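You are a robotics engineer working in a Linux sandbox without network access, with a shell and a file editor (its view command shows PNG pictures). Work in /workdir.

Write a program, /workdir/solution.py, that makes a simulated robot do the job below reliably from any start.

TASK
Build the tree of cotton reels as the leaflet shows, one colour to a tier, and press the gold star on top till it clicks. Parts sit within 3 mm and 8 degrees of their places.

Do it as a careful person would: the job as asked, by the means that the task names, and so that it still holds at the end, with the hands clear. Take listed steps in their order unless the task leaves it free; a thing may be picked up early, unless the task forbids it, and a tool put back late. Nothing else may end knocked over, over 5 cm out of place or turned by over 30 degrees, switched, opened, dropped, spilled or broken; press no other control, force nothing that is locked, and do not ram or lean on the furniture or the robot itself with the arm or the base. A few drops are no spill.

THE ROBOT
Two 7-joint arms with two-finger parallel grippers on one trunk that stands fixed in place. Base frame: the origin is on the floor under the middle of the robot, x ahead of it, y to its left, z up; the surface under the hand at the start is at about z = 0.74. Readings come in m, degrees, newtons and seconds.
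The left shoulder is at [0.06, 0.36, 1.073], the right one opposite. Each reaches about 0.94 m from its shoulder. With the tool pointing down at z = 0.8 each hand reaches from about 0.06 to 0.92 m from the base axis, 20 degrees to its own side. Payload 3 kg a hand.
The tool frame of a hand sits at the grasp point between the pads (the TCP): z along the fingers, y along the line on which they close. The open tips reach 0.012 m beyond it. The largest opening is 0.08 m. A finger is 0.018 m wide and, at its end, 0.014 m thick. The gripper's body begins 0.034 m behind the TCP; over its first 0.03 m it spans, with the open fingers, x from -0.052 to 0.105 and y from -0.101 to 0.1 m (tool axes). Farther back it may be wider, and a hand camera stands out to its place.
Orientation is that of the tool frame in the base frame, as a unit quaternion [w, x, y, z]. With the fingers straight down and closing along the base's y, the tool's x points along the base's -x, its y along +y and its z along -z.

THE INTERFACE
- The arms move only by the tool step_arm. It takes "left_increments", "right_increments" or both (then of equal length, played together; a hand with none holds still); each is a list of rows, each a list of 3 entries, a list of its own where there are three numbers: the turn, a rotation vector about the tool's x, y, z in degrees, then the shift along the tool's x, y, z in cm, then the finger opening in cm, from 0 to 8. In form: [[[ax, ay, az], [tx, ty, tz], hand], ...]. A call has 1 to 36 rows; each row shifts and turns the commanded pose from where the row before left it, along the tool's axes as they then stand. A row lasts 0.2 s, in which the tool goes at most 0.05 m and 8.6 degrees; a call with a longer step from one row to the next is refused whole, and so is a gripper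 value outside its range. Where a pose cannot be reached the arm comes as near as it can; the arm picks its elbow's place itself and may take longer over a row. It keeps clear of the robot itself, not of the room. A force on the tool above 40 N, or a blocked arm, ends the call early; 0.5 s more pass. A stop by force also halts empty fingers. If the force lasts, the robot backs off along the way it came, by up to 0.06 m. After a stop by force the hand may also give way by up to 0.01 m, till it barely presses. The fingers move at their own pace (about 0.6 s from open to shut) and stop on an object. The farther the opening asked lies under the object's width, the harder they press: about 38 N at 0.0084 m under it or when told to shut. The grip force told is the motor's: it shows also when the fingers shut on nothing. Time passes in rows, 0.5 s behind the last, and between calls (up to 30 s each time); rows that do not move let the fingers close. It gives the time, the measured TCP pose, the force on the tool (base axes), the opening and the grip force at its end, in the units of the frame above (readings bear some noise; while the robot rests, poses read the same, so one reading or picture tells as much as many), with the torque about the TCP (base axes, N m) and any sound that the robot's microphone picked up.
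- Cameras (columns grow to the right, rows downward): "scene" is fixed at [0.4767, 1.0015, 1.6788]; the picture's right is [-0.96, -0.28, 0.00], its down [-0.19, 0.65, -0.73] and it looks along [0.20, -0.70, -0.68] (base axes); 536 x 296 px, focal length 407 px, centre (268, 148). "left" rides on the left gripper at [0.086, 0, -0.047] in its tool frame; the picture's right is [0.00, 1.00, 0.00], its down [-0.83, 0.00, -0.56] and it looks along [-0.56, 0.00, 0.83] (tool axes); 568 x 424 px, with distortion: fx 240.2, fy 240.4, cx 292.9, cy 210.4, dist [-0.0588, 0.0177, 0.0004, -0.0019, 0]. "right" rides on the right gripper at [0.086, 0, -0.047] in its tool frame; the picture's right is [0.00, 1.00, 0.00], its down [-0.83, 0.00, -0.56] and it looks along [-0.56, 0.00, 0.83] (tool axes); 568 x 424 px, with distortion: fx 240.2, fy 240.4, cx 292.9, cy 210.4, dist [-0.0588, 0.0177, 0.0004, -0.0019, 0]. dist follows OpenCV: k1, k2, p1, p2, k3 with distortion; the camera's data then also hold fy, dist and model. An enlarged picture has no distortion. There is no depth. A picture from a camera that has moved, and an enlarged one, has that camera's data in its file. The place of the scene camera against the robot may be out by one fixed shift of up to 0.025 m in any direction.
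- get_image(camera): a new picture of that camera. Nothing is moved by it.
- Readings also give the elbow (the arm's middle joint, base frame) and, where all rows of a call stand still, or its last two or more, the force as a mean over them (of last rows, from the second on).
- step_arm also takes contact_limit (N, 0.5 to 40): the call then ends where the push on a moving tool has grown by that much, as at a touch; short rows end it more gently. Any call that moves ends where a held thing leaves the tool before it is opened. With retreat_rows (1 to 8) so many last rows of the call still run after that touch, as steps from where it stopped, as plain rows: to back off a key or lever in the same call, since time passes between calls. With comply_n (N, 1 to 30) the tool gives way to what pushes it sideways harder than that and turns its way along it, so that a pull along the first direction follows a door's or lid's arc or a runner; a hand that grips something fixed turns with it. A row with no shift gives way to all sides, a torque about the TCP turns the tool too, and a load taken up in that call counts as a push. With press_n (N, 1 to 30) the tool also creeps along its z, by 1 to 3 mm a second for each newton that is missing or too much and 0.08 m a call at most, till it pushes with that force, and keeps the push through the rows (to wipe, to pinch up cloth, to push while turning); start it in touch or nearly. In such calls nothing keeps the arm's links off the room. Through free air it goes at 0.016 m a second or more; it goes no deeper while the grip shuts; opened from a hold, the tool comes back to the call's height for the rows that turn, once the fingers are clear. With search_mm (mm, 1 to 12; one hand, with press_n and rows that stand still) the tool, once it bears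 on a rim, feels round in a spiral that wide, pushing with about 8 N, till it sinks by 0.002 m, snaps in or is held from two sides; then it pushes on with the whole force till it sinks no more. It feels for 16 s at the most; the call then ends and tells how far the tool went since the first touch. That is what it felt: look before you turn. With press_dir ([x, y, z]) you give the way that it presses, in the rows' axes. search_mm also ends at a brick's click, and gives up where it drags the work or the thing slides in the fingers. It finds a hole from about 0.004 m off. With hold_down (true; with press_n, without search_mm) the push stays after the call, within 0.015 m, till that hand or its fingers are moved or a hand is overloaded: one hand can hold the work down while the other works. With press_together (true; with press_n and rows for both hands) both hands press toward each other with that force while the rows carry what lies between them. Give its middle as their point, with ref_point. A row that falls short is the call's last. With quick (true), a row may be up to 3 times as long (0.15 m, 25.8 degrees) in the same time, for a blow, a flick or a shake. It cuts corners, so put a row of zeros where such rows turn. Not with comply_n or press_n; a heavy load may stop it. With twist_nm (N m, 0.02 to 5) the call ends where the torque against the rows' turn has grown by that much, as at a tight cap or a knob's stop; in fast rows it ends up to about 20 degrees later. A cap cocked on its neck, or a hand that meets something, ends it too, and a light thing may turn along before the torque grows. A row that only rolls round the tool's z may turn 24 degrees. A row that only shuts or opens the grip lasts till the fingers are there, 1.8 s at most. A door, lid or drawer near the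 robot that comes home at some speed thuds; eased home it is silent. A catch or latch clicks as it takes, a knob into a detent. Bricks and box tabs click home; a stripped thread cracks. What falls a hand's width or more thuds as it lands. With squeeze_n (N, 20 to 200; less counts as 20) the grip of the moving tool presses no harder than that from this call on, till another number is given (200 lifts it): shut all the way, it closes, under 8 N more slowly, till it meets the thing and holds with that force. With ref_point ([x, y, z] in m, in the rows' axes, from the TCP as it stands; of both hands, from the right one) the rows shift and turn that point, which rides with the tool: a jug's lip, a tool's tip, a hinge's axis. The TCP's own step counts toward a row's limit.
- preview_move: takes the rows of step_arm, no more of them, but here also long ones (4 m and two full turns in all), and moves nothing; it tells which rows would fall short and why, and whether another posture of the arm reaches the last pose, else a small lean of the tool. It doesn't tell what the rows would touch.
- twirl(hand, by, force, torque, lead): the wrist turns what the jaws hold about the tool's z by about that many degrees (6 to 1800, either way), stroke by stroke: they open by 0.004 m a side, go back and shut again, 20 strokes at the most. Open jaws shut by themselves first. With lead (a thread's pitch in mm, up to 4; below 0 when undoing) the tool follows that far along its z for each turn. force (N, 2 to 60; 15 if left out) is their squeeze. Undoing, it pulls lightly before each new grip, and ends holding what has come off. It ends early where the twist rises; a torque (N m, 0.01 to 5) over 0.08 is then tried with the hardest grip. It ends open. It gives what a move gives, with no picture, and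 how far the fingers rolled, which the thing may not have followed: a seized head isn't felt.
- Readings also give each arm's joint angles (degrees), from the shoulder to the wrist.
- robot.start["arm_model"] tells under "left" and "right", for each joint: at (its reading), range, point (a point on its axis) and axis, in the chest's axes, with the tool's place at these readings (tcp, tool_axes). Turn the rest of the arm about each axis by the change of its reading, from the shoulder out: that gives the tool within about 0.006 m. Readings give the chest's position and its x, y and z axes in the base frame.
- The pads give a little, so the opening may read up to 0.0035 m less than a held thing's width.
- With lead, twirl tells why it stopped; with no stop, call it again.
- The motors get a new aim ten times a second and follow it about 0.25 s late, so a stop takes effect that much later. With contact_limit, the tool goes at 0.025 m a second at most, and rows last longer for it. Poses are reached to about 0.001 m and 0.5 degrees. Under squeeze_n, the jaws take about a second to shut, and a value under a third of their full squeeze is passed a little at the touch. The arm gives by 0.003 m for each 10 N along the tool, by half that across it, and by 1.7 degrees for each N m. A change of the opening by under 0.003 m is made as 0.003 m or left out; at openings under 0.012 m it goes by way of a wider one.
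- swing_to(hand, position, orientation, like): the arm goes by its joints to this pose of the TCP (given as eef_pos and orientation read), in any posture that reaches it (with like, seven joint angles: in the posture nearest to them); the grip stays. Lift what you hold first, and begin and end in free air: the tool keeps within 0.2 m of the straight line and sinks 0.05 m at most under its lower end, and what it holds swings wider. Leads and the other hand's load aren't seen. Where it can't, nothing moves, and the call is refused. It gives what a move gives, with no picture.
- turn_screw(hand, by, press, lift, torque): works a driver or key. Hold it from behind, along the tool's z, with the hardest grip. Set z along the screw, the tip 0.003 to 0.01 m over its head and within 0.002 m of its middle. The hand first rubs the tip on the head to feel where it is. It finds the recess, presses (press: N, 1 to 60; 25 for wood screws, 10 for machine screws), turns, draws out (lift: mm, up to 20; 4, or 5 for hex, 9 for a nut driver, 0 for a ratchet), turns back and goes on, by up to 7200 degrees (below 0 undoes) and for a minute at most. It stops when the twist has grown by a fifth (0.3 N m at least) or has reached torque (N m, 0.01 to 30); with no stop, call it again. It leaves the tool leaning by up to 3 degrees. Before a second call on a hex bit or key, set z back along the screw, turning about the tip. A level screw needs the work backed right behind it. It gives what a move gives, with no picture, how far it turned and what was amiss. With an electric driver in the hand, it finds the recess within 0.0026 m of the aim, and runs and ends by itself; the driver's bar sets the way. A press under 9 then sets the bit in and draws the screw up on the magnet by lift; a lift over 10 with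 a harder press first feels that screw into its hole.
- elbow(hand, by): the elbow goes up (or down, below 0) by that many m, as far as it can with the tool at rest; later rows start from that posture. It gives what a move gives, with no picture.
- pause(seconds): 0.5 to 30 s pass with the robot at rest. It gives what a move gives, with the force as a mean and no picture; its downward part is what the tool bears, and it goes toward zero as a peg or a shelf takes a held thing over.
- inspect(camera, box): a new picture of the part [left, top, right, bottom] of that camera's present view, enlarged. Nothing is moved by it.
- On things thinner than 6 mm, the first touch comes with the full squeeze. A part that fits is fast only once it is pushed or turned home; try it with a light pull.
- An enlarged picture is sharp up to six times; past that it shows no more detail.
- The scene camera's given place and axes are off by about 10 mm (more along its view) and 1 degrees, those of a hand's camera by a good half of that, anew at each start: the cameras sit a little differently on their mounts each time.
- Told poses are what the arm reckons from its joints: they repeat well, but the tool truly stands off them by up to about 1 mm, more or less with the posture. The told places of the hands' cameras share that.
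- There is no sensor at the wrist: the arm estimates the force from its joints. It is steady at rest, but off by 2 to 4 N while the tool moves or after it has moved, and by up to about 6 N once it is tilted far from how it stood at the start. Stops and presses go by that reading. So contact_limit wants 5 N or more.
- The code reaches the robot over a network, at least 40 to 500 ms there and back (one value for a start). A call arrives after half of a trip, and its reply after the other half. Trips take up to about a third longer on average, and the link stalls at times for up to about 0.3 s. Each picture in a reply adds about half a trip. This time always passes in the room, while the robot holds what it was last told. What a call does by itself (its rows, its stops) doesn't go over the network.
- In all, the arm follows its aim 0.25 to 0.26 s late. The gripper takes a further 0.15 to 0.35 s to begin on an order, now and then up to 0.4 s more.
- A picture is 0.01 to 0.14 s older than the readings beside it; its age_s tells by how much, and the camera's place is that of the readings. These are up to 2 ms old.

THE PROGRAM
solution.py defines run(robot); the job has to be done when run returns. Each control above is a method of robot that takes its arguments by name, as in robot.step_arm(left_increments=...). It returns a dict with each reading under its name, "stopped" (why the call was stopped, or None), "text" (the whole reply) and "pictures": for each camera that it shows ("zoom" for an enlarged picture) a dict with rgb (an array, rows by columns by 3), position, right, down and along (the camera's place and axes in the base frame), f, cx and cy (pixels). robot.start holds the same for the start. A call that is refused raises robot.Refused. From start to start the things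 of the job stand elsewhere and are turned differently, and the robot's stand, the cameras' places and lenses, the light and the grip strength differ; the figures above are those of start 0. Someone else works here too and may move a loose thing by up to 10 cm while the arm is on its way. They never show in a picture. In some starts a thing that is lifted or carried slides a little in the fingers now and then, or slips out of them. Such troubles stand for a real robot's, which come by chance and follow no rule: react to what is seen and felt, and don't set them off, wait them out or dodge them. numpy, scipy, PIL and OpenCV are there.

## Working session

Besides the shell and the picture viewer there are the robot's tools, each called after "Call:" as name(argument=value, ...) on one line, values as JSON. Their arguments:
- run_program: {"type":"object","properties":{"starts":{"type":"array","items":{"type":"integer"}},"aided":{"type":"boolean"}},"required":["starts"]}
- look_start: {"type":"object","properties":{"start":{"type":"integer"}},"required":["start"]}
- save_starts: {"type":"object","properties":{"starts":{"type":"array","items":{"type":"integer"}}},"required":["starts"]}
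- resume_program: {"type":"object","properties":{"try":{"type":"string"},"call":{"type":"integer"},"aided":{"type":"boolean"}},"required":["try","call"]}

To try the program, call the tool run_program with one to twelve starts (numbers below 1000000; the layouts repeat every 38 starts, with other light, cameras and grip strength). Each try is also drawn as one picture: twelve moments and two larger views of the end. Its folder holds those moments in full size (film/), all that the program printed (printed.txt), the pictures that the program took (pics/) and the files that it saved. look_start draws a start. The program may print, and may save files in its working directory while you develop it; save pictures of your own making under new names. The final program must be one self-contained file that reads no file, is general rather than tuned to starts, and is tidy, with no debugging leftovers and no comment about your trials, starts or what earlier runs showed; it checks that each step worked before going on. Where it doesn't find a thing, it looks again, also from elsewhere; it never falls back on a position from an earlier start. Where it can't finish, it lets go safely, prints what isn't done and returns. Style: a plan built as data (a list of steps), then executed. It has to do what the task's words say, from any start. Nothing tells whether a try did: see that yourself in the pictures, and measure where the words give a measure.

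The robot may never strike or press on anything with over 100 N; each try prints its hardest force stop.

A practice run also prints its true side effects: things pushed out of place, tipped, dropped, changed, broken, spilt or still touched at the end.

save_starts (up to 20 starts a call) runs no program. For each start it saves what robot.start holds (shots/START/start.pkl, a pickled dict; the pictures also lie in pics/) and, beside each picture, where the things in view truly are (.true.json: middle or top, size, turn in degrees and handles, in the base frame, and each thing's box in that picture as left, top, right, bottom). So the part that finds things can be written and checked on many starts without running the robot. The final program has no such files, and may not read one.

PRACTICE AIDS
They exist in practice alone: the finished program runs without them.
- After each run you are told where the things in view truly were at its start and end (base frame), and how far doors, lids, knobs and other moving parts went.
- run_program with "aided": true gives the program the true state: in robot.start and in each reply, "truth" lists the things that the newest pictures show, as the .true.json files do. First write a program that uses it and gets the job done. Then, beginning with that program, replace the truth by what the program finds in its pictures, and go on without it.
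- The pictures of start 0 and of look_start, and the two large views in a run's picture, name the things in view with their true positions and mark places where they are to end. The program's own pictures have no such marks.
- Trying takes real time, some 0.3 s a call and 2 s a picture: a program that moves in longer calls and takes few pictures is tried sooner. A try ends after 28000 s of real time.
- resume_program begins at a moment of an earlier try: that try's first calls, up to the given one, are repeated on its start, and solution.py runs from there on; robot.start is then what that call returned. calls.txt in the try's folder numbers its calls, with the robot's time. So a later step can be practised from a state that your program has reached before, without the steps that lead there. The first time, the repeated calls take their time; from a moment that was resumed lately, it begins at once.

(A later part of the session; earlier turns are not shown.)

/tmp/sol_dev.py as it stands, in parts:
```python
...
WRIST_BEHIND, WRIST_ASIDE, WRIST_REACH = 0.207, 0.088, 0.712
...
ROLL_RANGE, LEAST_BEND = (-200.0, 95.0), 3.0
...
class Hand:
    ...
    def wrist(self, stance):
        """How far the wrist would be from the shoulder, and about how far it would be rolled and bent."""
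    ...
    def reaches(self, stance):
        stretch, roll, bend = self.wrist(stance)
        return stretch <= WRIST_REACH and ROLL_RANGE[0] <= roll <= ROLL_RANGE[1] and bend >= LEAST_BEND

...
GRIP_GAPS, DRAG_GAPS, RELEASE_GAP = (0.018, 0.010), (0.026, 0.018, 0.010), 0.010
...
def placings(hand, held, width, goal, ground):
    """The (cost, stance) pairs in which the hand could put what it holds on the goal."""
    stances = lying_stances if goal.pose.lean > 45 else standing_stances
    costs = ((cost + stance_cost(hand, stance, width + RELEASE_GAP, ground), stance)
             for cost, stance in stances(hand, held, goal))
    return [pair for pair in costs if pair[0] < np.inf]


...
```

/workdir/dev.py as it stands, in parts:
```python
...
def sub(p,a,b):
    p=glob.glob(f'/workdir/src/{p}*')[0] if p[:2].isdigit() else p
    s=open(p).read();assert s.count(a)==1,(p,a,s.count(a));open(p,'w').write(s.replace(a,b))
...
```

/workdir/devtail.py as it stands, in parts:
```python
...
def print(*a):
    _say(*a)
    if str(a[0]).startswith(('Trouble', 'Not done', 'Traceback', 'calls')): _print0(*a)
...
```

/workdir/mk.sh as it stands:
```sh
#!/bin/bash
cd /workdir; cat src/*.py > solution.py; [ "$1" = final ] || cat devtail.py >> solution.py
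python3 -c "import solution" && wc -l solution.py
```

Call:
run_program(starts=[43,50,52,53,54,55,56,57,58,59,60,61])

```text
start 43: the program ran to its end; ended at 1113 s after 746 calls; force stops 0; side effects: none; picture: runs/022_start43/film.png
truly, at the start (base frame, m): tree base middle [0.747, 0.12, 0.779], turned -90.0 degrees; green cotton reel middle [0.585, 0.414, 0.762], turned -52.0 degrees; green cotton reel middle [0.585, 0.331, 0.762], turned -12.0 degrees; green cotton reel middle [0.587, 0.241, 0.762], turned 19.0 degrees; green cotton reel middle [0.646, 0.409, 0.762], turned 67.0 degrees; green cotton reel middle [0.678, 0.333, 0.762], turned 122.0 degrees; green cotton reel middle [0.683, 0.271, 0.762], turned 131.0 degrees; green cotton reel middle [0.707, 0.391, 0.762], turned -165.0 degrees; large round tier middle [0.866, 0.334, 0.772], turned -65.0 degrees; red cotton reel middle [0.625, -0.199, 0.762], turned -92.0 degrees; red cotton reel middle [0.593, -0.125, 0.762], turned -78.0 degrees; red cotton reel middle [0.609, 0.026, 0.762], turned -46.0 degrees; red cotton reel middle [0.687, -0.197, 0.762], turned 13.0 degrees; red cotton reel middle [0.741, -0.021, 0.762], turned 39.0 degrees; small round tier middle [0.865, -0.035, 0.772], turned -70.0 degrees; white cotton reel middle [0.729, -0.096, 0.762], turned 85.0 degrees
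truly, at the end (base frame, m): tree base middle [0.747, 0.121, 0.779], turned -90.0 degrees; green cotton reel middle [0.671, 0.122, 0.784], turned -83.0 degrees; green cotton reel middle [0.7, 0.181, 0.784], turned -13.0 degrees; green cotton reel middle [0.815, 0.088, 0.784], turned 18.0 degrees; green cotton reel middle [0.699, 0.062, 0.784], turned 52.0 degrees; green cotton reel middle [0.763, 0.047, 0.784], turned 91.0 degrees; green cotton reel middle [0.816, 0.153, 0.784], turned 144.0 degrees; green cotton reel middle [0.764, 0.195, 0.784], turned 179.0 degrees; large round tier middle [0.747, 0.121, 0.839], turned -90.0 degrees; red cotton reel middle [0.69, 0.121, 0.837], turned -104.0 degrees; red cotton reel middle [0.73, 0.175, 0.837], turned -77.0 degrees; red cotton reel middle [0.792, 0.089, 0.837], turned -90.0 degrees; red cotton reel middle [0.73, 0.068, 0.837], turned 57.0 degrees; red cotton reel middle [0.792, 0.154, 0.837], turned 40.0 degrees; small round tier middle [0.747, 0.121, 0.891], turned -91.0 degrees; white cotton reel middle [0.765, 0.153, 0.889], turned 21.0 degrees
Trouble: the star cannot be put there as it sits in the fingers
Trouble: the star cannot be put there as it sits in the fingers
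calls 746 cpu 80.426332016

start 50: the program ran to its end; ended at 1191 s after 705 calls; force stops 0; side effects: none; picture: runs/022_start50/film.png
truly, at the start (base frame, m): tree base middle [0.747, 0.12, 0.779], turned -90.0 degrees; green cotton reel middle [0.612, 0.408, 0.762], turned -65.0 degrees; green cotton reel middle [0.59, 0.348, 0.762], turned -25.0 degrees; green cotton reel middle [0.604, 0.207, 0.762], turned 18.0 degrees; green cotton reel middle [0.603, 0.29, 0.762], turned 95.0 degrees; green cotton reel middle [0.674, 0.38, 0.762], turned 75.0 degrees; green cotton reel middle [0.677, 0.32, 0.762], turned 110.0 degrees; green cotton reel middle [0.733, 0.284, 0.762], turned -178.0 degrees; large round tier middle [0.849, 0.315, 0.772], turned -70.0 degrees; red cotton reel middle [0.596, -0.151, 0.762], turned -101.0 degrees; red cotton reel middle [0.603, -0.087, 0.762], turned -83.0 degrees; red cotton reel middle [0.603, -0.028, 0.762], turned -37.0 degrees; red cotton reel middle [0.663, -0.192, 0.762], turned -14.0 degrees; red cotton reel middle [0.68, -0.099, 0.762], turned 42.0 degrees; small round tier middle [0.865, -0.035, 0.772], turned -70.0 degrees; white cotton reel middle [0.74, -0.032, 0.762], turned 115.0 degrees
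truly, at the end (base frame, m): tree base middle [0.746, 0.121, 0.779], turned -89.0 degrees; green cotton reel middle [0.67, 0.12, 0.784], turned -138.0 degrees; green cotton reel middle [0.698, 0.18, 0.784], turned -73.0 degrees; green cotton reel middle [0.814, 0.089, 0.784], turned 17.0 degrees; green cotton reel middle [0.762, 0.195, 0.784], turned 109.0 degrees; green cotton reel middle [0.699, 0.061, 0.784], turned 62.0 degrees; green cotton reel middle [0.764, 0.047, 0.784], turned 50.0 degrees; green cotton reel middle [0.813, 0.154, 0.784], turned -178.0 degrees; large round tier middle [0.745, 0.121, 0.839], turned -90.0 degrees; red cotton reel middle [0.728, 0.068, 0.837], turned -28.0 degrees; red cotton reel middle [0.729, 0.174, 0.837], turned 57.0 degrees; red cotton reel middle [0.791, 0.153, 0.837], turned 24.0 degrees; red cotton reel middle [0.689, 0.121, 0.837], turned -31.0 degrees; red cotton reel middle [0.79, 0.088, 0.837], turned 40.0 degrees; small round tier middle [0.745, 0.121, 0.891], turned -88.0 degrees; white cotton reel middle [0.764, 0.09, 0.889], turned 177.0 degrees
Trouble: the red reel has slipped out of the fingers
calls 705 cpu 81.829382955

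start 52: the program ran to its end; ended at 1129 s after 723 calls; force stops 0; side effects: none; picture: runs/022_start52/film.png
truly, at the start (base frame, m): tree base middle [0.747, 0.12, 0.779], turned -90.0 degrees; green cotton reel middle [0.592, 0.41, 0.762], turned -57.0 degrees; green cotton reel middle [0.619, 0.337, 0.762], turned -34.0 degrees; green cotton reel middle [0.599, 0.273, 0.762], turned 25.0 degrees; green cotton reel middle [0.657, 0.398, 0.762], turned 55.0 degrees; green cotton reel middle [0.718, 0.333, 0.762], turned 90.0 degrees; green cotton reel middle [0.663, 0.273, 0.762], turned 136.0 degrees; green cotton reel middle [0.73, 0.395, 0.762], turned 170.0 degrees; large round tier middle [0.849, 0.315, 0.772], turned -70.0 degrees; red cotton reel middle [0.614, -0.149, 0.762], turned -95.0 degrees; red cotton reel middle [0.603, -0.087, 0.762], turned -85.0 degrees; red cotton reel middle [0.617, -0.026, 0.762], turned -58.0 degrees; red cotton reel middle [0.681, -0.18, 0.762], turned -29.0 degrees; red cotton reel middle [0.676, -0.113, 0.762], turned 24.0 degrees; small round tier middle [0.863, -0.038, 0.772], turned -76.0 degrees; white cotton reel middle [0.752, -0.086, 0.762], turned 113.0 degrees
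truly, at the end (base frame, m): tree base middle [0.745, 0.121, 0.779], turned -89.0 degrees; green cotton reel middle [0.67, 0.12, 0.784], turned -102.0 degrees; green cotton reel middle [0.697, 0.18, 0.784], turned -32.0 degrees; green cotton reel middle [0.763, 0.047, 0.784], turned -20.0 degrees; green cotton reel middle [0.699, 0.061, 0.784], turned 42.0 degrees; green cotton reel middle [0.814, 0.089, 0.784], turned 15.0 degrees; green cotton reel middle [0.813, 0.155, 0.784], turned 135.0 degrees; green cotton reel middle [0.761, 0.195, 0.784], turned 154.0 degrees; large round tier middle [0.746, 0.121, 0.839], turned -90.0 degrees; red cotton reel middle [0.728, 0.068, 0.837], turned -37.0 degrees; red cotton reel middle [0.729, 0.174, 0.837], turned -90.0 degrees; red cotton reel middle [0.791, 0.153, 0.837], turned -105.0 degrees; red cotton reel middle [0.69, 0.121, 0.837], turned -47.0 degrees; red cotton reel middle [0.79, 0.088, 0.837], turned 8.0 degrees; small round tier middle [0.746, 0.121, 0.891], turned -89.0 degrees; white cotton reel middle [0.763, 0.153, 0.889], turned 55.0 degrees
Trouble: the green reel has slipped out of the fingers
calls 723 cpu 76.620915779

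start 53: the program ran to its end; ended at 1144 s after 673 calls; force stops 0; side effects: none; picture: runs/022_start53/film.png
truly, at the start (base frame, m): tree base middle [0.747, 0.12, 0.779], turned -90.0 degrees; green cotton reel middle [0.623, 0.394, 0.762], turned -70.0 degrees; green cotton reel middle [0.614, 0.341, 0.762], turned 4.0 degrees; green cotton reel middle [0.612, 0.176, 0.762], turned 60.0 degrees; green cotton reel middle [0.684, 0.415, 0.762], turned 49.0 degrees; green cotton reel middle [0.598, 0.243, 0.762], turned 107.0 degrees; green cotton reel middle [0.731, 0.328, 0.762], turned 118.0 degrees; green cotton reel middle [0.745, 0.398, 0.762], turned 169.0 degrees; large round tier middle [0.871, 0.319, 0.772], turned -72.0 degrees; red cotton reel middle [0.598, -0.155, 0.762], turned -148.0 degrees; red cotton reel middle [0.587, -0.099, 0.762], turned -81.0 degrees; red cotton reel middle [0.619, -0.025, 0.762], turned -49.0 degrees; red cotton reel middle [0.656, -0.19, 0.762], turned -12.0 degrees; red cotton reel middle [0.645, -0.098, 0.762], turned 70.0 degrees; small round tier middle [0.857, -0.037, 0.772], turned -92.0 degrees; white cotton reel middle [0.761, -0.03, 0.762], turned 82.0 degrees
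truly, at the end (base frame, m): tree base middle [0.747, 0.119, 0.779], turned -90.0 degrees; green cotton reel middle [0.699, 0.059, 0.784], turned -85.0 degrees; green cotton reel middle [0.699, 0.178, 0.784], turned 47.0 degrees; green cotton reel middle [0.815, 0.087, 0.784], turned 44.0 degrees; green cotton reel middle [0.671, 0.119, 0.784], turned 48.0 degrees; green cotton reel middle [0.764, 0.045, 0.784], turned 120.0 degrees; green cotton reel middle [0.815, 0.152, 0.784], turned 87.0 degrees; green cotton reel middle [0.763, 0.193, 0.784], turned 155.0 degrees; large round tier middle [0.746, 0.119, 0.839], turned -91.0 degrees; red cotton reel middle [0.728, 0.066, 0.837], turned -89.0 degrees; red cotton reel middle [0.73, 0.173, 0.837], turned -68.0 degrees; red cotton reel middle [0.792, 0.152, 0.837], turned -51.0 degrees; red cotton reel middle [0.69, 0.12, 0.837], turned -29.0 degrees; red cotton reel middle [0.791, 0.086, 0.837], turned 23.0 degrees; small round tier middle [0.746, 0.119, 0.891], turned -89.0 degrees; white cotton reel middle [0.763, 0.15, 0.889], turned 111.0 degrees
calls 673 cpu 67.055347538

start 54: the program ran to its end; ended at 1107 s after 661 calls; force stops 0; side effects: none; picture: runs/022_start54/film.png
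truly, at the start (base frame, m): tree base middle [0.747, 0.12, 0.779], turned -90.0 degrees; green cotton reel middle [0.601, 0.416, 0.762], turned -55.0 degrees; green cotton reel middle [0.621, 0.332, 0.762], turned -22.0 degrees; green cotton reel middle [0.609, 0.152, 0.762], turned 9.0 degrees; green cotton reel middle [0.687, 0.397, 0.762], turned 67.0 degrees; green cotton reel middle [0.682, 0.338, 0.762], turned 82.0 degrees; green cotton reel middle [0.689, 0.273, 0.762], turned 145.0 degrees; green cotton reel middle [0.76, 0.411, 0.762], turned 164.0 degrees; large round tier middle [0.841, 0.312, 0.772], turned -90.0 degrees; red cotton reel middle [0.603, -0.154, 0.762], turned -100.0 degrees; red cotton reel middle [0.607, -0.102, 0.762], turned -93.0 degrees; red cotton reel middle [0.607, 0.041, 0.762], turned -18.0 degrees; red cotton reel middle [0.668, -0.151, 0.762], turned -13.0 degrees; red cotton reel middle [0.668, -0.092, 0.762], turned 38.0 degrees; small round tier middle [0.865, -0.035, 0.772], turned -70.0 degrees; white cotton reel middle [0.734, -0.097, 0.762], turned 101.0 degrees
truly, at the end (base frame, m): tree base middle [0.747, 0.12, 0.779], turned -90.0 degrees; green cotton reel middle [0.671, 0.121, 0.784], turned -86.0 degrees; green cotton reel middle [0.764, 0.194, 0.784], turned -23.0 degrees; green cotton reel middle [0.815, 0.087, 0.784], turned -8.0 degrees; green cotton reel middle [0.699, 0.18, 0.784], turned 52.0 degrees; green cotton reel middle [0.763, 0.046, 0.784], turned 25.0 degrees; green cotton reel middle [0.815, 0.153, 0.784], turned 175.0 degrees; green cotton reel middle [0.699, 0.061, 0.784], turned 133.0 degrees; large round tier middle [0.746, 0.12, 0.839], turned -91.0 degrees; red cotton reel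 middle [0.69, 0.121, 0.837], turned -58.0 degrees; red cotton reel middle [0.728, 0.067, 0.837], turned -110.0 degrees; red cotton reel middle [0.792, 0.152, 0.837], turned -63.0 degrees; red cotton reel middle [0.73, 0.174, 0.837], turned -11.0 degrees; red cotton reel middle [0.791, 0.087, 0.837], turned 37.0 degrees; small round tier middle [0.747, 0.12, 0.891], turned -91.0 degrees; white cotton reel middle [0.764, 0.088, 0.889], turned 100.0 degrees
calls 661 cpu 64.705709806

start 55: the program ran to its end; ended at 1028 s after 681 calls; force stops 0; side effects: none; picture: runs/022_start55/film.png
truly, at the start (base frame, m): tree base middle [0.747, 0.12, 0.779], turned -90.0 degrees; green cotton reel middle [0.588, 0.403, 0.762], turned -47.0 degrees; green cotton reel middle [0.602, 0.345, 0.762], turned -21.0 degrees; green cotton reel middle [0.74, 0.268, 0.762], turned -9.0 degrees; green cotton reel middle [0.65, 0.404, 0.762], turned 54.0 degrees; green cotton reel middle [0.605, 0.259, 0.762], turned 82.0 degrees; green cotton reel middle [0.684, 0.322, 0.762], turned 145.0 degrees; green cotton reel middle [0.709, 0.394, 0.762], turned 153.0 degrees; large round tier middle [0.866, 0.316, 0.772], turned -78.0 degrees; red cotton reel middle [0.625, -0.196, 0.762], turned -130.0 degrees; red cotton reel middle [0.606, -0.092, 0.762], turned -66.0 degrees; red cotton reel middle [0.597, 0.029, 0.762], turned -51.0 degrees; red cotton reel middle [0.681, -0.155, 0.762], turned -3.0 degrees; red cotton reel middle [0.68, -0.088, 0.762], turned 30.0 degrees; small round tier middle [0.883, -0.034, 0.772], turned -73.0 degrees; white cotton reel middle [0.755, -0.038, 0.762], turned 105.0 degrees
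truly, at the end (base frame, m): tree base middle [0.745, 0.121, 0.779], turned -90.0 degrees; green cotton reel middle [0.669, 0.122, 0.784], turned -122.0 degrees; green cotton reel middle [0.697, 0.18, 0.784], turned 39.0 degrees; green cotton reel middle [0.813, 0.154, 0.784], turned -10.0 degrees; green cotton reel middle [0.697, 0.062, 0.784], turned 39.0 degrees; green cotton reel middle [0.761, 0.047, 0.784], turned 82.0 degrees; green cotton reel middle [0.813, 0.088, 0.784], turned 86.0 degrees; green cotton reel middle [0.762, 0.195, 0.784], turned 138.0 degrees; large round tier middle [0.745, 0.121, 0.839], turned -91.0 degrees; red cotton reel middle [0.688, 0.122, 0.837], turned -130.0 degrees; red cotton reel middle [0.729, 0.175, 0.837], turned -69.0 degrees; red cotton reel middle [0.79, 0.153, 0.837], turned -68.0 degrees; red cotton reel middle [0.727, 0.068, 0.837], turned 10.0 degrees; red cotton reel middle [0.789, 0.088, 0.837], turned 26.0 degrees; small round tier middle [0.745, 0.121, 0.891], turned -89.0 degrees; white cotton reel middle [0.763, 0.09, 0.889], turned 106.0 degrees
calls 681 cpu 65.209642555

start 56: the program ran to its end; ended at 1376 s after 933 calls; force stops 0; side effects: none; picture: runs/022_start56/film.png
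truly, at the start (base frame, m): tree base middle [0.747, 0.12, 0.779], turned -90.0 degrees; green cotton reel middle [0.593, 0.416, 0.762], turned -50.0 degrees; green cotton reel middle [0.612, 0.341, 0.762], turned -37.0 degrees; green cotton reel middle [0.61, 0.248, 0.762], turned 12.0 degrees; green cotton reel middle [0.683, 0.39, 0.762], turned 38.0 degrees; green cotton reel middle [0.691, 0.326, 0.762], turned 95.0 degrees; green cotton reel middle [0.716, 0.259, 0.762], turned 135.0 degrees; green cotton reel middle [0.742, 0.377, 0.762], turned 177.0 degrees; large round tier middle [0.848, 0.331, 0.772], turned -71.0 degrees; red cotton reel middle [0.596, -0.201, 0.762], turned -112.0 degrees; red cotton reel middle [0.626, -0.135, 0.762], turned -91.0 degrees; red cotton reel middle [0.61, -0.063, 0.762], turned -48.0 degrees; red cotton reel middle [0.676, -0.166, 0.762], turned -8.0 degrees; red cotton reel middle [0.742, -0.04, 0.762], turned -5.0 degrees; small round tier middle [0.865, -0.035, 0.772], turned -70.0 degrees; white cotton reel middle [0.715, -0.09, 0.762], turned 82.0 degrees
truly, at the end (base frame, m): tree base middle [0.746, 0.121, 0.779], turned -90.0 degrees; green cotton reel middle [0.67, 0.122, 0.784], turned -111.0 degrees; green cotton reel middle [0.698, 0.062, 0.784], turned -97.0 degrees; green cotton reel middle [0.814, 0.088, 0.784], turned 12.0 degrees; green cotton reel middle [0.699, 0.18, 0.784], turned 23.0 degrees; green cotton reel middle [0.763, 0.047, 0.784], turned 36.0 degrees; green cotton reel middle [0.814, 0.154, 0.784], turned -151.0 degrees; green cotton reel middle [0.763, 0.195, 0.784], turned 163.0 degrees; large round tier middle [0.746, 0.121, 0.839], turned -89.0 degrees; red cotton reel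 middle [0.689, 0.121, 0.837], turned -68.0 degrees; red cotton reel middle [0.728, 0.174, 0.837], turned -64.0 degrees; red cotton reel middle [0.791, 0.089, 0.837], turned -156.0 degrees; red cotton reel middle [0.729, 0.067, 0.837], turned 9.0 degrees; red cotton reel middle [0.79, 0.154, 0.837], turned -4.0 degrees; small round tier middle [0.746, 0.121, 0.891], turned -90.0 degrees; white cotton reel middle [0.763, 0.09, 0.889], turned 81.0 degrees
Trouble: the green reel has slipped out of the fingers
Trouble: the green reel has slipped out of the fingers
Trouble: the green reel has slipped out of the fingers
Trouble: the red reel has slipped out of the fingers
Trouble: the red reel has slipped out of the fingers
Trouble: the white reel has slipped out of the fingers
calls 933 cpu 134.834306405

start 57: the program ran to its end; ended at 1056 s after 658 calls; force stops 0; side effects: none; picture: runs/022_start57/film.png
truly, at the start (base frame, m): tree base middle [0.747, 0.12, 0.779], turned -90.0 degrees; green cotton reel middle [0.613, 0.394, 0.762], turned -39.0 degrees; green cotton reel middle [0.601, 0.328, 0.762], turned 8.0 degrees; green cotton reel middle [0.611, 0.259, 0.762], turned 28.0 degrees; green cotton reel middle [0.682, 0.415, 0.762], turned 62.0 degrees; green cotton reel middle [0.69, 0.34, 0.762], turned 86.0 degrees; green cotton reel middle [0.607, 0.145, 0.762], turned 118.0 degrees; green cotton reel middle [0.739, 0.413, 0.762], turned 178.0 degrees; large round tier middle [0.849, 0.315, 0.772], turned -70.0 degrees; red cotton reel middle [0.597, -0.202, 0.762], turned -86.0 degrees; red cotton reel middle [0.616, -0.144, 0.762], turned -109.0 degrees; red cotton reel middle [0.609, -0.002, 0.762], turned -3.0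 degrees; red cotton reel middle [0.617, -0.076, 0.762], turned 7.0 degrees; red cotton reel middle [0.679, -0.083, 0.762], turned 27.0 degrees; small round tier middle [0.865, -0.044, 0.772], turned -83.0 degrees; white cotton reel middle [0.743, -0.055, 0.762], turned 115.0 degrees
truly, at the end (base frame, m): tree base middle [0.746, 0.12, 0.779], turned -90.0 degrees; green cotton reel middle [0.699, 0.18, 0.784], turned -69.0 degrees; green cotton reel middle [0.763, 0.194, 0.784], turned 39.0 degrees; green cotton reel middle [0.814, 0.087, 0.784], turned 26.0 degrees; green cotton reel middle [0.67, 0.121, 0.784], turned 48.0 degrees; green cotton reel middle [0.762, 0.046, 0.784], turned 27.0 degrees; green cotton reel middle [0.814, 0.153, 0.784], turned 118.0 degrees; green cotton reel middle [0.698, 0.061, 0.784], turned 165.0 degrees; large round tier middle [0.746, 0.12, 0.839], turned -91.0 degrees; red cotton reel middle [0.689, 0.121, 0.837], turned -42.0 degrees; red cotton reel middle [0.728, 0.067, 0.837], turned -112.0 degrees; red cotton reel middle [0.791, 0.152, 0.837], turned 69.0 degrees; red cotton reel middle [0.729, 0.173, 0.837], turned 34.0 degrees; red cotton reel middle [0.79, 0.087, 0.837], turned 10.0 degrees; small round tier middle [0.746, 0.12, 0.891], turned -89.0 degrees; white cotton reel middle [0.764, 0.089, 0.889], turned 116.0 degrees
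calls 658 cpu 64.433736374

start 58: the program ran to its end; ended at 1043 s after 693 calls; force stops 0; side effects: none; picture: runs/022_start58/film.png
truly, at the start (base frame, m): tree base middle [0.747, 0.12, 0.779], turned -90.0 degrees; green cotton reel middle [0.616, 0.41, 0.762], turned -50.0 degrees; green cotton reel middle [0.611, 0.338, 0.762], turned -21.0 degrees; green cotton reel middle [0.599, 0.181, 0.762], turned 34.0 degrees; green cotton reel middle [0.689, 0.415, 0.762], turned 71.0 degrees; green cotton reel middle [0.588, 0.273, 0.762], turned 91.0 degrees; green cotton reel middle [0.655, 0.262, 0.762], turned 101.0 degrees; green cotton reel middle [0.665, 0.353, 0.762], turned 172.0 degrees; large round tier middle [0.854, 0.315, 0.772], turned -77.0 degrees; red cotton reel middle [0.596, -0.187, 0.762], turned -139.0 degrees; red cotton reel middle [0.599, -0.118, 0.762], turned -80.0 degrees; red cotton reel middle [0.595, -0.048, 0.762], turned -53.0 degrees; red cotton reel middle [0.665, -0.191, 0.762], turned 17.0 degrees; red cotton reel middle [0.664, -0.13, 0.762], turned 41.0 degrees; small round tier middle [0.899, -0.04, 0.772], turned -89.0 degrees; white cotton reel middle [0.763, -0.077, 0.762], turned 100.0 degrees
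truly, at the end (base frame, m): tree base middle [0.745, 0.121, 0.779], turned -91.0 degrees; green cotton reel middle [0.668, 0.122, 0.784], turned -95.0 degrees; green cotton reel middle [0.698, 0.181, 0.784], turned 9.0 degrees; green cotton reel middle [0.812, 0.088, 0.784], turned 34.0 degrees; green cotton reel middle [0.697, 0.063, 0.784], turned 56.0 degrees; green cotton reel middle [0.76, 0.047, 0.784], turned 62.0 degrees; green cotton reel middle [0.813, 0.154, 0.784], turned 104.0 degrees; green cotton reel middle [0.762, 0.195, 0.784], turned 143.0 degrees; large round tier middle [0.744, 0.121, 0.839], turned -90.0 degrees; red cotton reel middle [0.727, 0.068, 0.837], turned -65.0 degrees; red cotton reel middle [0.789, 0.089, 0.837], turned -80.0 degrees; red cotton reel middle [0.789, 0.154, 0.837], turned -37.0 degrees; red cotton reel middle [0.727, 0.174, 0.837], turned 45.0 degrees; red cotton reel middle [0.688, 0.121, 0.837], turned 57.0 degrees; small round tier middle [0.744, 0.121, 0.891], turned -91.0 degrees; white cotton reel middle [0.762, 0.153, 0.889], turned 37.0 degrees
Trouble: the red reel is no longer where it was
calls 693 cpu 67.920924901

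start 59: the program ran to its end; ended at 1283 s after 683 calls; force stops 0; side effects: none; picture: runs/022_start59/film.png
truly, at the start (base frame, m): tree base middle [0.747, 0.12, 0.779], turned -90.0 degrees; green cotton reel middle [0.596, 0.412, 0.762], turned -57.0 degrees; green cotton reel middle [0.626, 0.346, 0.762], turned 8.0 degrees; green cotton reel middle [0.607, 0.198, 0.762], turned 49.0 degrees; green cotton reel middle [0.687, 0.421, 0.762], turned 59.0 degrees; green cotton reel middle [0.685, 0.33, 0.762], turned 89.0 degrees; green cotton reel middle [0.65, 0.279, 0.762], turned 110.0 degrees; green cotton reel middle [0.739, 0.34, 0.762], turned 145.0 degrees; large round tier middle [0.871, 0.338, 0.772], turned -68.0 degrees; red cotton reel middle [0.623, -0.165, 0.762], turned -137.0 degrees; red cotton reel middle [0.603, -0.106, 0.762], turned -88.0 degrees; red cotton reel middle [0.598, 0.018, 0.762], turned -70.0 degrees; red cotton reel middle [0.689, -0.19, 0.762], turned 6.0 degrees; red cotton reel middle [0.68, -0.088, 0.762], turned 3.0 degrees; small round tier middle [0.881, -0.032, 0.772], turned -82.0 degrees; white cotton reel middle [0.62, -0.057, 0.762], turned 84.0 degrees
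truly, at the end (base frame, m): tree base middle [0.746, 0.12, 0.779], turned -90.0 degrees; green cotton reel middle [0.67, 0.12, 0.784], turned -87.0 degrees; green cotton reel middle [0.698, 0.18, 0.784], turned 8.0 degrees; green cotton reel middle [0.815, 0.088, 0.784], turned 35.0 degrees; green cotton reel middle [0.699, 0.061, 0.784], turned -1.0 degrees; green cotton reel middle [0.764, 0.047, 0.784], turned 90.0 degrees; green cotton reel middle [0.815, 0.154, 0.784], turned 169.0 degrees; green cotton reel middle [0.762, 0.194, 0.784], turned 131.0 degrees; large round tier middle [0.746, 0.121, 0.839], turned -89.0 degrees; red cotton reel middle [0.73, 0.067, 0.837], turned -76.0 degrees; red cotton reel middle [0.728, 0.174, 0.837], turned -42.0 degrees; red cotton reel middle [0.791, 0.155, 0.837], turned -69.0 degrees; red cotton reel middle [0.689, 0.119, 0.837], turned -9.0 degrees; red cotton reel middle [0.792, 0.089, 0.837], turned 4.0 degrees; small round tier middle [0.746, 0.12, 0.891], turned -90.0 degrees; white cotton reel middle [0.763, 0.151, 0.889], turned 159.0 degrees
Trouble: the fingers have not closed on the green reel
calls 683 cpu 71.168913623

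start 60: the program ran to its end; ended at 1188 s after 763 calls; force stops 0; side effects: none; picture: runs/022_start60/film.png
truly, at the start (base frame, m): tree base middle [0.747, 0.12, 0.779], turned -90.0 degrees; green cotton reel middle [0.592, 0.417, 0.762], turned -56.0 degrees; green cotton reel middle [0.606, 0.359, 0.762], turned -18.0 degrees; green cotton reel middle [0.6, 0.217, 0.762], turned 11.0 degrees; green cotton reel middle [0.68, 0.417, 0.762], turned 62.0 degrees; green cotton reel middle [0.606, 0.283, 0.762], turned 105.0 degrees; green cotton reel middle [0.697, 0.269, 0.762], turned 102.0 degrees; green cotton reel middle [0.739, 0.369, 0.762], turned -179.0 degrees; large round tier middle [0.855, 0.328, 0.772], turned -75.0 degrees; red cotton reel middle [0.621, -0.184, 0.762], turned -111.0 degrees; red cotton reel middle [0.611, -0.088, 0.762], turned -72.0 degrees; red cotton reel middle [0.603, -0.012, 0.762], turned -37.0 degrees; red cotton reel middle [0.681, -0.158, 0.762], turned -6.0 degrees; red cotton reel middle [0.789, -0.026, 0.762], turned 17.0 degrees; small round tier middle [0.897, -0.04, 0.772], turned -81.0 degrees; white cotton reel middle [0.705, -0.103, 0.762], turned 86.0 degrees
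truly, at the end (base frame, m): tree base middle [0.746, 0.12, 0.779], turned -90.0 degrees; green cotton reel middle [0.67, 0.121, 0.784], turned -87.0 degrees; green cotton reel middle [0.698, 0.18, 0.784], turned -4.0 degrees; green cotton reel middle [0.814, 0.087, 0.784], turned -6.0 degrees; green cotton reel middle [0.698, 0.061, 0.784], turned 79.0 degrees; green cotton reel middle [0.763, 0.046, 0.784], turned 120.0 degrees; green cotton reel middle [0.814, 0.153, 0.784], turned 102.0 degrees; green cotton reel middle [0.763, 0.194, 0.784], turned -148.0 degrees; large round tier middle [0.746, 0.12, 0.839], turned -91.0 degrees; red cotton reel middle [0.689, 0.121, 0.837], turned -67.0 degrees; red cotton reel middle [0.729, 0.174, 0.837], turned -72.0 degrees; red cotton reel middle [0.79, 0.087, 0.837], turned -53.0 degrees; red cotton reel middle [0.727, 0.067, 0.837], turned -7.0 degrees; red cotton reel middle [0.791, 0.152, 0.837], turned 2.0 degrees; small round tier middle [0.746, 0.121, 0.891], turned -89.0 degrees; white cotton reel middle [0.763, 0.152, 0.889], turned 28.0 degrees
Trouble: the green reel is no longer where it was
Trouble: the green reel has slipped out of the fingers
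calls 763 cpu 90.668088213

start 61: the program ran to its end; ended at 968 s after 642 calls; force stops 0; side effects: none; picture: runs/022_start61/film.png
truly, at the start (base frame, m): tree base middle [0.747, 0.12, 0.779], turned -90.0 degrees; green cotton reel middle [0.618, 0.408, 0.762], turned -59.0 degrees; green cotton reel middle [0.606, 0.342, 0.762], turned -16.0 degrees; green cotton reel middle [0.622, 0.283, 0.762], turned -15.0 degrees; green cotton reel middle [0.684, 0.4, 0.762], turned 49.0 degrees; green cotton reel middle [0.588, 0.227, 0.762], turned 79.0 degrees; green cotton reel middle [0.694, 0.264, 0.762], turned 126.0 degrees; green cotton reel middle [0.698, 0.333, 0.762], turned 167.0 degrees; large round tier middle [0.857, 0.325, 0.772], turned -78.0 degrees; red cotton reel middle [0.599, -0.156, 0.762], turned -116.0 degrees; red cotton reel middle [0.623, -0.086, 0.762], turned -87.0 degrees; red cotton reel middle [0.599, 0.036, 0.762], turned -73.0 degrees; red cotton reel middle [0.661, -0.17, 0.762], turned -3.0 degrees; red cotton reel middle [0.738, -0.032, 0.762], turned -6.0 degrees; small round tier middle [0.865, -0.035, 0.772], turned -70.0 degrees; white cotton reel middle [0.711, -0.094, 0.762], turned 114.0 degrees
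truly, at the end (base frame, m): tree base middle [0.745, 0.121, 0.779], turned -90.0 degrees; green cotton reel middle [0.67, 0.121, 0.784], turned -133.0 degrees; green cotton reel middle [0.698, 0.18, 0.784], turned 13.0 degrees; green cotton reel middle [0.763, 0.047, 0.784], turned -1.0 degrees; green cotton reel middle [0.698, 0.061, 0.784], turned 40.0 degrees; green cotton reel middle [0.814, 0.087, 0.784], turned 17.0 degrees; green cotton reel middle [0.814, 0.154, 0.784], turned 99.0 degrees; green cotton reel middle [0.762, 0.195, 0.784], turned 93.0 degrees; large round tier middle [0.745, 0.121, 0.839], turned -89.0 degrees; red cotton reel middle [0.689, 0.12, 0.837], turned -71.0 degrees; red cotton reel middle [0.727, 0.174, 0.837], turned -59.0 degrees; red cotton reel middle [0.789, 0.154, 0.837], turned -90.0 degrees; red cotton reel middle [0.729, 0.067, 0.837], turned 12.0 degrees; red cotton reel middle [0.791, 0.089, 0.837], turned 9.0 degrees; small round tier middle [0.745, 0.121, 0.891], turned -90.0 degrees; white cotton reel middle [0.763, 0.153, 0.889], turned 53.0 degrees
calls 642 cpu 62.681674057
```

```bash
cd /workdir && ls runs/022_start43 runs/022_start43/film && n=$(grep -n "^Trouble" runs/022_start43/trace.txt | head -1 | cut -d: -f1); sed -n "$((n-22)),\$p" runs/022_start43/trace.txt | grep -v "inspect\|has_gone\|follow_disc" | cut -c1-260 | head -90
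```

```text
runs/022_start43:
bare47.png
calls.txt
film
film.png
log.pkl
pics
printed.txt
solution.py
trace.txt

runs/022_start43/film:
00_0s.png
01_36s.png
02_81s.png
03_116s.png
04_166s.png
05_270s.png
06_374s.png
07_574s.png
08_676s.png
09_795s.png
10_979s.png
11_1113s.png
   #600 t878.4 r rows 2  -> [0.7908, -0.0816, 0.7881] F[-1.7, 1.1, -0.5] w0.0673 q[38, 61, -22, 75, 21, 34, 14] 
   #601 t880.1 r rows 2  -> [0.791, -0.0808, 0.8307] F[-3.2, 1.8, 2.5] w0.0673 q[39, 56, -23, 77, 20, 37, 14] 
   #602 t882.2 r rows 7  -> [0.7719, -0.0896, 0.8994] F[-1.9, 0.8, 0.6] w0.0673 q[28, 64, -16, 43, 14, 85, -5] 
 find_parts: <star [ 0.791 -0.08   0.74 ] y-1 s0.96>
 choose_carry(star Goal([0.7453 0.1208 0.9131] y-0.3 l0.0)) = Carry(2.80 right <star [ 0.7913 -0.0803  0.74  ] y-0.9 l0.1> St([ 0.7913 -0.0804  0.7852] y-0.9 t15.0) w0.057 o0.075 -> Goal([0.7453 0.1208 0.9131] y-0.3 l0.0))  [0.7s]
   #605 t886.4 r rows 7  -> [0.7925, -0.0802, 0.8312] F[-2.0, 3.0, 1.3] w0.0755 q[38, 56, -22, 76, 18, 38, 15] 
 look_at(right <star [ 0.7913 -0.0803  0.74  ] y-0.9 l0.1>) = Fit([ 0.7911 -0.0806  0.741 ] y-1.5 l0.0 s0.73)  [0.1s]
   #608 t889.0 r rows 3  -> [0.7923, -0.0802, 0.8311] F[-3.5, 2.9, 0.6] w0.0755 q[38, 56, -22, 77, 18, 37, 16] 
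   #609 t889.9 r rows 1  -> [0.7908, -0.081, 0.8307] F[-1.9, 1.4, 1.4] w0.0755 q[38, 56, -22, 77, 18, 37, 16] 
   #610 t892.3 r rows 9 {'contact_limit': 10.0} -> [0.7913, -0.081, 0.7861] F[-2.0, 2.4, 2.2] w0.0755 q[37, 61, -20, 75, 19, 34, 16] 
   #611 t894.2 r rows 2  -> [0.7912, -0.0812, 0.7859] F[-2.0, 2.4, 2.2] w0.0577 q[37, 61, -20, 75, 19, 34, 16] 
 look_at(right <star [ 0.7911 -0.0806  0.741 ] y-1.5 l0.0>) = Fit([ 0.7903 -0.0808  0.7418] y-1.0 l0.0 s0.97)  [0.1s]
 pick() = None <star [0.0125 0.0002 0.0423] y179.5 l164.9> [0.4s]
 sight() = St([0.7456 0.0706 0.9744] y-0.8 t15.2)  [0.2s]
   #614 t901.1 r rows 23  -> [0.7468, 0.071, 0.975] F[-1.4, 0.6, 0.5] w0.0577 q[49, 51, -25, 62, 13, 57, 30] 
 check_grip(right) = None scores [0.88, 0.91] held <star [0.0123 0.0001 0.0423] y179.4 l164.9> [0.3s]
Trouble: the star cannot be put there as it sits in the fingers
   #619 t905.1 r rows 1  -> [0.7468, 0.0709, 0.9751] F[-1.5, 0.6, 0.5] w0.0577 q[49, 51, -25, 62, 13, 57, 30] 
   #620 t909.8 r rows 19  -> [0.7914, -0.0389, 0.8618] F[-1.3, 2.4, -0.6] w0.0577 q[26, 54, -5, 69, 18, 45, -48] 
 check_grip(right) = None scores [0.89, 0.89] held <star [0.0122 0.0002 0.0422] y179.5 l164.9> [0.3s]
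   #623 t912.6 r rows 3  -> [0.7914, -0.0389, 0.8618] F[-1.3, 2.5, -0.3] w0.0577 q[26, 54, -5, 69, 18, 45, -48] 
   #624 t916.2 r rows 15 {'contact_limit': 10.0} -> [0.7918, -0.0386, 0.7901] F[-1.8, 1.8, 1.7] w0.0577 q[26, 62, -5, 66, 20, 41, -50] 
   #625 t917.7 r rows 5 {'contact_limit': 7.0} -> [0.7922, -0.0385, 0.7859] F[-1.6, 3.3, 2.2] w0.0577 q[26, 63, -5, 65, 20, 41, -50] ["stopped in row 5 (right hand): the force on the tool changed by as much as was asked; the commanded pose now lies on the row'
   #626 t918.6 r rows 1  -> [0.7922, -0.0384, 0.7859] F[-1.5, 3.5, 2.2] w0.0577 q[26, 63, -5, 65, 20, 41, -50] 
   #627 t920.0 r rows 2  -> [0.7922, -0.0384, 0.7859] F[-1.5, 3.6, 2.1] w0.0677 q[26, 63, -5, 65, 20, 41, -50] 
   #628 t921.0 r rows 2  -> [0.7917, -0.0387, 0.8303] F[-0.4, 2.2, 1.2] w0.0677 q[26, 58, -5, 68, 20, 44, -49] 
   #629 t925.3 r rows 18  -> [0.4204, -0.4875, 1.0524] F[-2.0, 0.5, 1.0] w0.0677 q[12, -32, -29, 149, -18, 61, -5] 
   #630 t926.1 swing_to right [0.4209, -0.4896, 1.0525] q[11.4, -31.9, -29.4, 149.0, -17.6, 60.6, -5.2] 
   #631 t929.9 l rows 15  -> [0.7383, 0.1225, 1.0172] F[-3.6, -2.3, 1.5] w0.0418 q[19, 50, 1, 48, -1, 97, 0] 
   #634 t932.9 l rows 3  -> [0.7367, 0.122, 1.0185] F[-2.3, -1.9, 2.2] w0.0418 q[19, 49, 1, 49, -1, 96, 0] 
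   #637 t937.0 l rows 8  -> [0.7461, -0.0178, 0.8953] F[-0.8, -0.7, 2.3] w0.0418 q[27, 57, 3, 56, -3, 67, 2] 
 find_parts: <star [ 0.79  -0.039  0.74 ] y62 s0.96>
 relay(Goal([0.745  0.1206 0.9131] y-0.3 l0.0)) = Carry(9.07 right <star [ 0.7905 -0.039   0.74  ] y61.9 l0.0> St([ 0.7905 -0.039   0.7852] y61.9 t8.0) w0.057 o0.075 -> Goal([ 0.78   -0.08    0.7401] y-0.3 l0.0))  [0.5s]
 choose_carry(star Goal([0.745  0.1206 0.9131] y-0.3 l0.0)) = Carry(9.07 right <star [ 0.7905 -0.039   0.74  ] y61.9 l0.0> St([ 0.7905 -0.039   0.7852] y61.9 t8.0) w0.057 o0.075 -> Goal([ 0.78   -0.08    0.7401] y-0.3 l0.0))  [1.3s]
   #640 t943.9 l rows 19  -> [0.4202, 0.4904, 1.0528] F[-1.4, 0.2, 3.5] w0.0418 q[0, -30, -18, 150, -11, 59, -11] 
   #641 t944.8 swing_to left [0.4204, 0.4907, 1.0531] q[-0.5, -29.4, -18.4, 149.4, -10.7, 59.2, -11.3] 
   #642 t949.2 r rows 18  -> [0.7906, -0.0387, 0.8297] F[-3.1, -0.3, -0.2] w0.0759 q[27, 62, -7, 59, 14, 54, -45] 
 look_at(right <star [ 0.7905 -0.039   0.74  ] y61.9 l0.0>) = Fit([ 0.792  -0.0386  0.7415] y60.5 l0.0 s0.87)  [0.1s]
   #645 t951.9 r rows 3  -> [0.7919, -0.0386, 0.8301] F[-2.1, 1.3, 1.2] w0.0759 q[27, 62, -7, 59, 14, 54, -44] 
   #646 t954.3 r rows 9 {'contact_limit': 10.0} -> [0.7925, -0.0388, 0.7864] F[-0.7, 2.0, 2.5] w0.0759 q[27, 67, -6, 56, 14, 52, -44] 
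   #647 t956.2 r rows 2  -> [0.7925, -0.0386, 0.7862] F[0.3, 2.3, 1.3] w0.0573 q[27, 67, -6, 56, 14, 51, -44] 
 look_at(right <star [ 0.792  -0.0386  0.7415] y60.5 l0.0>) = Fit([ 0.7919 -0.0384  0.742 ] y60.3 l0.0 s0.90)  [0.2s]
 pick() = None <star [0.0063 0.0006 0.0438] y-179.6 l172.1> [0.5s]
   #650 t960.7 r rows 12  -> [0.7804, -0.0803, 0.8617] F[-2.8, 1.8, 0.2] w0.0573 q[38, 54, -23, 73, 20, 50, 12] 
 check_grip(right) = None scores [0.83, 0.91] held <star [0.0064 0.0005 0.044 ] y-179.5 l172.1> [0.2s]
   #653 t963.4 r rows 3  -> [0.7805, -0.0803, 0.8617] F[-2.8, 1.8, 0.1] w0.0573 q[38, 54, -23, 73, 20, 50, 12] 
   #654 t967.0 r rows 15 {'contact_limit': 10.0} -> [0.78, -0.0806, 0.7896] F[-1.3, 2.4, 1.1] w0.0573 q[36, 61, -21, 71, 21, 45, 12] 
   #655 t968.5 r rows 5 {'contact_limit': 7.0} -> [0.7801, -0.08, 0.7862] F[-1.7, 1.1, 1.7] w0.0573 q[36, 61, -21, 71, 21, 44, 12] ["stopped in row 4 (right hand): the force on the tool changed by as much as was asked; the commanded pose now lies on the row's 
   #656 t969.4 r rows 1  -> [0.78, -0.08, 0.7862] F[-1.9, 0.9, 1.9] w0.0573 q[36, 61, -21, 71, 21, 44, 12] 
   #657 t970.6 r rows 2  -> [0.7795, -0.0803, 0.7862] F[-2.6, 2.2, 1.3] w0.0673 q[36, 61, -21, 71, 21, 44, 12] 
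   #658 t971.6 r rows 2  -> [0.7792, -0.081, 0.8298] F[-1.3, 3.1, 0.3] w0.0673 q[37, 56, -22, 73, 20, 47, 12] 
   #659 t973.5 r rows 6  -> [0.7592, -0.0896, 0.8989] F[-0.6, 0.1, -0.7] w0.0673 q[30, 58, -17, 53, 14, 80, -5] 
 find_parts: <star [ 0.78 -0.08  0.74] y-0 s0.95>
 choose_carry(star Goal([0.745  0.1206 0.9131] y-0.3 l0.0)) = Carry(2.73 right <star [ 0.7795 -0.0799  0.7399] y-0.4 l0.1> St([ 0.7795 -0.0799  0.7851] y-0.4 t15.0) w0.057 o0.075 -> Goal([0.745  0.1206 0.9131] y-0.3 l0.0))  [0.7s]
   #662 t977.7 r rows 7  -> [0.7787, -0.0795, 0.8311] F[-4.0, 1.3, 2.4] w0.0755 q[39, 54, -22, 81, 19, 35, 14] 
 look_at(right <star [ 0.7795 -0.0799  0.7399] y-0.4 l0.1>) = Fit([ 0.78   -0.0793  0.7406] y-1.9 l0.0 s0.58)  [0.1s]
   #665 t980.3 r rows 3  -> [0.7788, -0.0798, 0.8312] F[-2.4, -0.3, -0.1] w0.0755 q[40, 54, -22, 81, 19, 35, 16] 
   #666 t981.2 r rows 1  -> [0.7805, -0.0793, 0.8312] F[-2.2, 0.7, 2.1] w0.0755 q[40, 54, -22, 80, 19, 36, 16] 
   #667 t983.8 r rows 10 {'contact_limit': 10.0} -> [0.7802, -0.0792, 0.7856] F[-3.7, 1.0, 3.6] w0.0755 q[39, 60, -22, 78, 21, 33, 15] 
   #668 t985.9 r rows 2  -> [0.7801, -0.0792, 0.7855] F[-3.9, 1.1, 3.7] w0.0577 q[39, 60, -22, 78, 21, 33, 15] 
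 look_at(right <star [ 0.78   -0.0793  0.7406] y-1.9 l0.0>) = Fit([ 0.7787 -0.0789  0.7417] y-0.7 l0.0 s0.97)  [0.1s]
 pick() = None <star [0.0127 0.0002 0.0419] y178.9 l165.0> [0.4s]
 sight() = St([0.7452 0.0704 0.974 ] y-1.4 t15.0)  [0.2s]
   #671 t992.8 r rows 23  -> [0.7438, 0.0696, 0.9728] F[-3.7, 1.4, 1.9] w0.0577 q[50, 51, -26, 64, 13, 56, 30] 
 check_grip(right) = None scores [0.85, 0.88] held <star [0.0126 0.0003 0.0417] y178.9 l165.0> [0.3s]
Trouble: the star cannot be put there as it sits in the fingers
   #676 t996.8 r rows 1  -> [0.7439, 0.0695, 0.9729] F[-3.4, 1.5, 2.0] w0.0577 q[50, 51, -26, 64, 13, 56, 30] 
   #677 t1001.3 r rows 19  -> [0.7004, -0.0404, 0.8597] F[-1.4, 3.4, 3.6] w0.0577 q[41, 40, -16, 99, 21, 28, -17] 
 check_grip(right) = None scores [0.87, 0.91] held <star [0.0125 0.0001 0.042 ] y178.9 l164.9> [0.3s]
   #680 t1004.1 r rows 3  -> [0.7001, -0.0405, 0.86] F[-1.8, 2.9, 3.8] w0.0577 q[41, 40, -16, 100, 21, 28, -17] 
   #681 t1007.8 r rows 15 {'contact_limit': 10.0} -> [0.7006, -0.0399, 0.7891] F[0.0, 1.6, 0.9] w0.0577 q[38, 48, -12, 97, 23, 22, -19] 
   #682 t1009.1 r rows 5 {'contact_limit': 7.0} -> [0.7004, -0.0402, 0.7851] F[-0.8, 2.0, 2.2] w0.0577 q[38, 48, -12, 97, 23, 22, -19] ["stopped in row 4 (right hand): the force on the tool changed by as much as was asked; the commanded pose now lies on the ro
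   #683 t1009.9 r rows 1  -> [0.7005, -0.0401, 0.7851] F[-0.9, 2.0, 2.3] w0.0577 q[38, 48, -12, 97, 23, 22, -19] 
   #684 t1011.4 r rows 2  -> [0.7005, -0.0401, 0.785] F[-0.8, 2.2, 2.1] w0.0677 q[38, 48, -12, 97, 23, 22, -19] 
   #685 t1012.4 r rows 2  -> [0.7005, -0.0404, 0.8308] F[-1.1, 1.6, 0.3] w0.0677 q[39, 43, -14, 99, 21, 26, -17] 
   #686 t1016.5 r rows 17  -> [0.419, -0.4901, 1.0518] F[-1.5, 0.0, 1.0] w0.0677 q[18, -34, -36, 149, -22, 62, -2] 
   #687 t1017.3 swing_to right [0.4204, -0.4897, 1.0529] q[17.3, -34.0, -34.9, 148.7, -21.4, 61.9, -2.2] 
   #688 t1021.2 l rows 15  -> [0.7378, 0.1231, 1.0178] F[-3.1, -1.2, 0.7] w0.0418 q[19, 49, 0, 49, 0, 96, 0] 
   #691 t1024.2 l rows 3  -> [0.7366, 0.1222, 1.0174] F[-1.8, -0.5, 0.6] w0.0418 q[20, 49, 0, 50, 0, 96, 0] 
   #694 t1028.5 l rows 9  -> [0.6802, -0.0295, 0.8966] F[-0.6, -1.1, 1.7] w0.0418 q[30, 52, 4, 63, -3, 75, 2] 
 find_parts: <star [ 0.698 -0.041  0.74 ] y32 s0.91>
 relay(Goal([0.7453 0.1207 0.9131] y-0.3 l0.0)) = Carry(4.17 right <star [ 0.6982 -0.0409  0.74  ] y31.7 l0.0> St([ 0.6982 -0.0408  0.7852] y31.7 t0.0) w0.057 o0.075 -> Goal([ 0.66   -0.14    0.7401] y-0.3 l0.0))  [0.7s]
 choose_carry(star Goal([0.7453 0.1207 0.9131] y-0.3 l0.0)) = Carry(4.17 right <star [ 0.6982 -0.0409  0.74  ] y31.7 l0.0> St([ 0.6982 -0.0408  0.7852] y31.7 t0.0) w0.057 o0.075 -> Goal([ 0.66   -0.14    0.7401] y-0.3 l0.0))  [1.5s]
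   #697 t1035.5 l rows 18  -> [0.4196, 0.4907, 1.0532] F[-0.8, -1.5, 1.3] w0.0418 q[1, -30, -20, 149, -12, 59, -11] 
   #698 t1036.4 swing_to left [0.42, 0.4899, 1.0532] q[-1.1, -29.4, -17.7, 149.4, -10.3, 59.2, -11.5] 
   #699 t1041.6 r rows 17  -> [0.6986, -0.0421, 0.8305] F[-1.9, 0.3, 1.2] w0.0759 q[38, 47, -14, 86, 14, 49, -13] 
 look_at(right <star [ 0.6982 -0.0409  0.74  ] y31.7 l0.0>) = Fit([ 0.6996 -0.0401  0.7414] y31.2 l0.1 s0.92)  [0.1s]
   #702 t1045.0 r rows 3  -> [0.6999, -0.0405, 0.8293] F[-3.6, 0.6, 1.0] w0.0759 q[38, 48, -14, 85, 14, 49, -12] 
   #703 t1047.4 r rows 9 {'contact_limit': 10.0} -> [0.6998, -0.041, 0.7868] F[-1.7, 2.1, 2.4] w0.0759 q[37, 52, -13, 84, 15, 46, -12] 
   #704 t1049.3 r rows 2  -> [0.6997, -0.0407, 0.7869] F[-2.9, -0.9, 0.9] w0.0573 q[37, 52, -13, 84, 15, 46, -12] 
```

```bash
cd /workdir && python - <<'E'
from dev import sub
sub('50','''    def reaches(self, stance):
        stretch, roll, bend = self.wrist(stance)
        return stretch <= WRIST_REACH and ROLL_RANGE[0] <= roll <= ROLL_RANGE[1] and bend >= LEAST_BEND
''','''    def reaches(self, stance, spare_length=0.0, spare_roll=0.0):
        stretch, roll, bend = self.wrist(stance)
        return (stretch <= WRIST_REACH - spare_length and bend >= LEAST_BEND
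                and ROLL_RANGE[0] + spare_roll <= roll <= ROLL_RANGE[1] - spare_roll)
''')
sub('60','''            known[key] = placings(hand, held, grasp.width, goal, ground)
''','''            known[key] = [(cost, stance) for cost, stance in placings(hand, held, grasp.width, goal, ground)
                          if hand.reaches(stance, *SPARE_REACH)]
''')
sub('60','''GRIP_GAPS, DRAG_GAPS''','''SPARE_REACH = (0.003, 3.0)                  # length and roll, as a part never sits in the fingers quite as planned
GRIP_GAPS, DRAG_GAPS''')
E
./mk.sh; awk 'length>120' src/*.py; python - <<'E'
from PIL import Image
print(Image.open('/workdir/runs/022_start56/film.png').size, Image.open('/workdir/runs/022_start56/film/11_1376s.png').size)
E
cat t22.py | head -30
```

```text
1949 solution.py
(1280, 1000) (640, 400)
import sys
sys.argv=['x','0']
from synth import *
L=layouts()
for x,y in ((0.926,-0.15),(0.94,-0.16),(0.893,-0.056)):
  for a in (-90,-65,-45,-26,-15,0,15,30,45,65):
    b,sc,shape,g=scene(L[3],17)
    p=sc.about(shape)[0];sc.stood=[q for q in sc.stood if S.apart(q,p.middle)>0.001]
    p.pose=S.upright(x,y,0.74,a);out=[]
    for n in range(6):
        sc.stood.append(p.middle)
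        c=S.Planner(sc,p).toward(g)
        if c.goal is None: out.append('NONE');break
        out.append('%s%s%s y%d t%d %.1f'%('f' if c.grasp.width<0.015 else '','D' if c.goal.dragged else 'S' if c.goal is g else 'R',c.hand.name[0],c.grasp.stance.yaw,c.grasp.stance.tilt,c.cost))
        if c.goal is g: break
        p.pose=c.goal.pose
        if c.goal.dragged and c.grasp.width<0.015: p.pose=S.upright(*p.pose.p,c.grasp.stance.yaw+90)
    print(shape.name,'%.3f %.3f %3.0f'%(x,y,a),' | '.join(out),flush=True)
```

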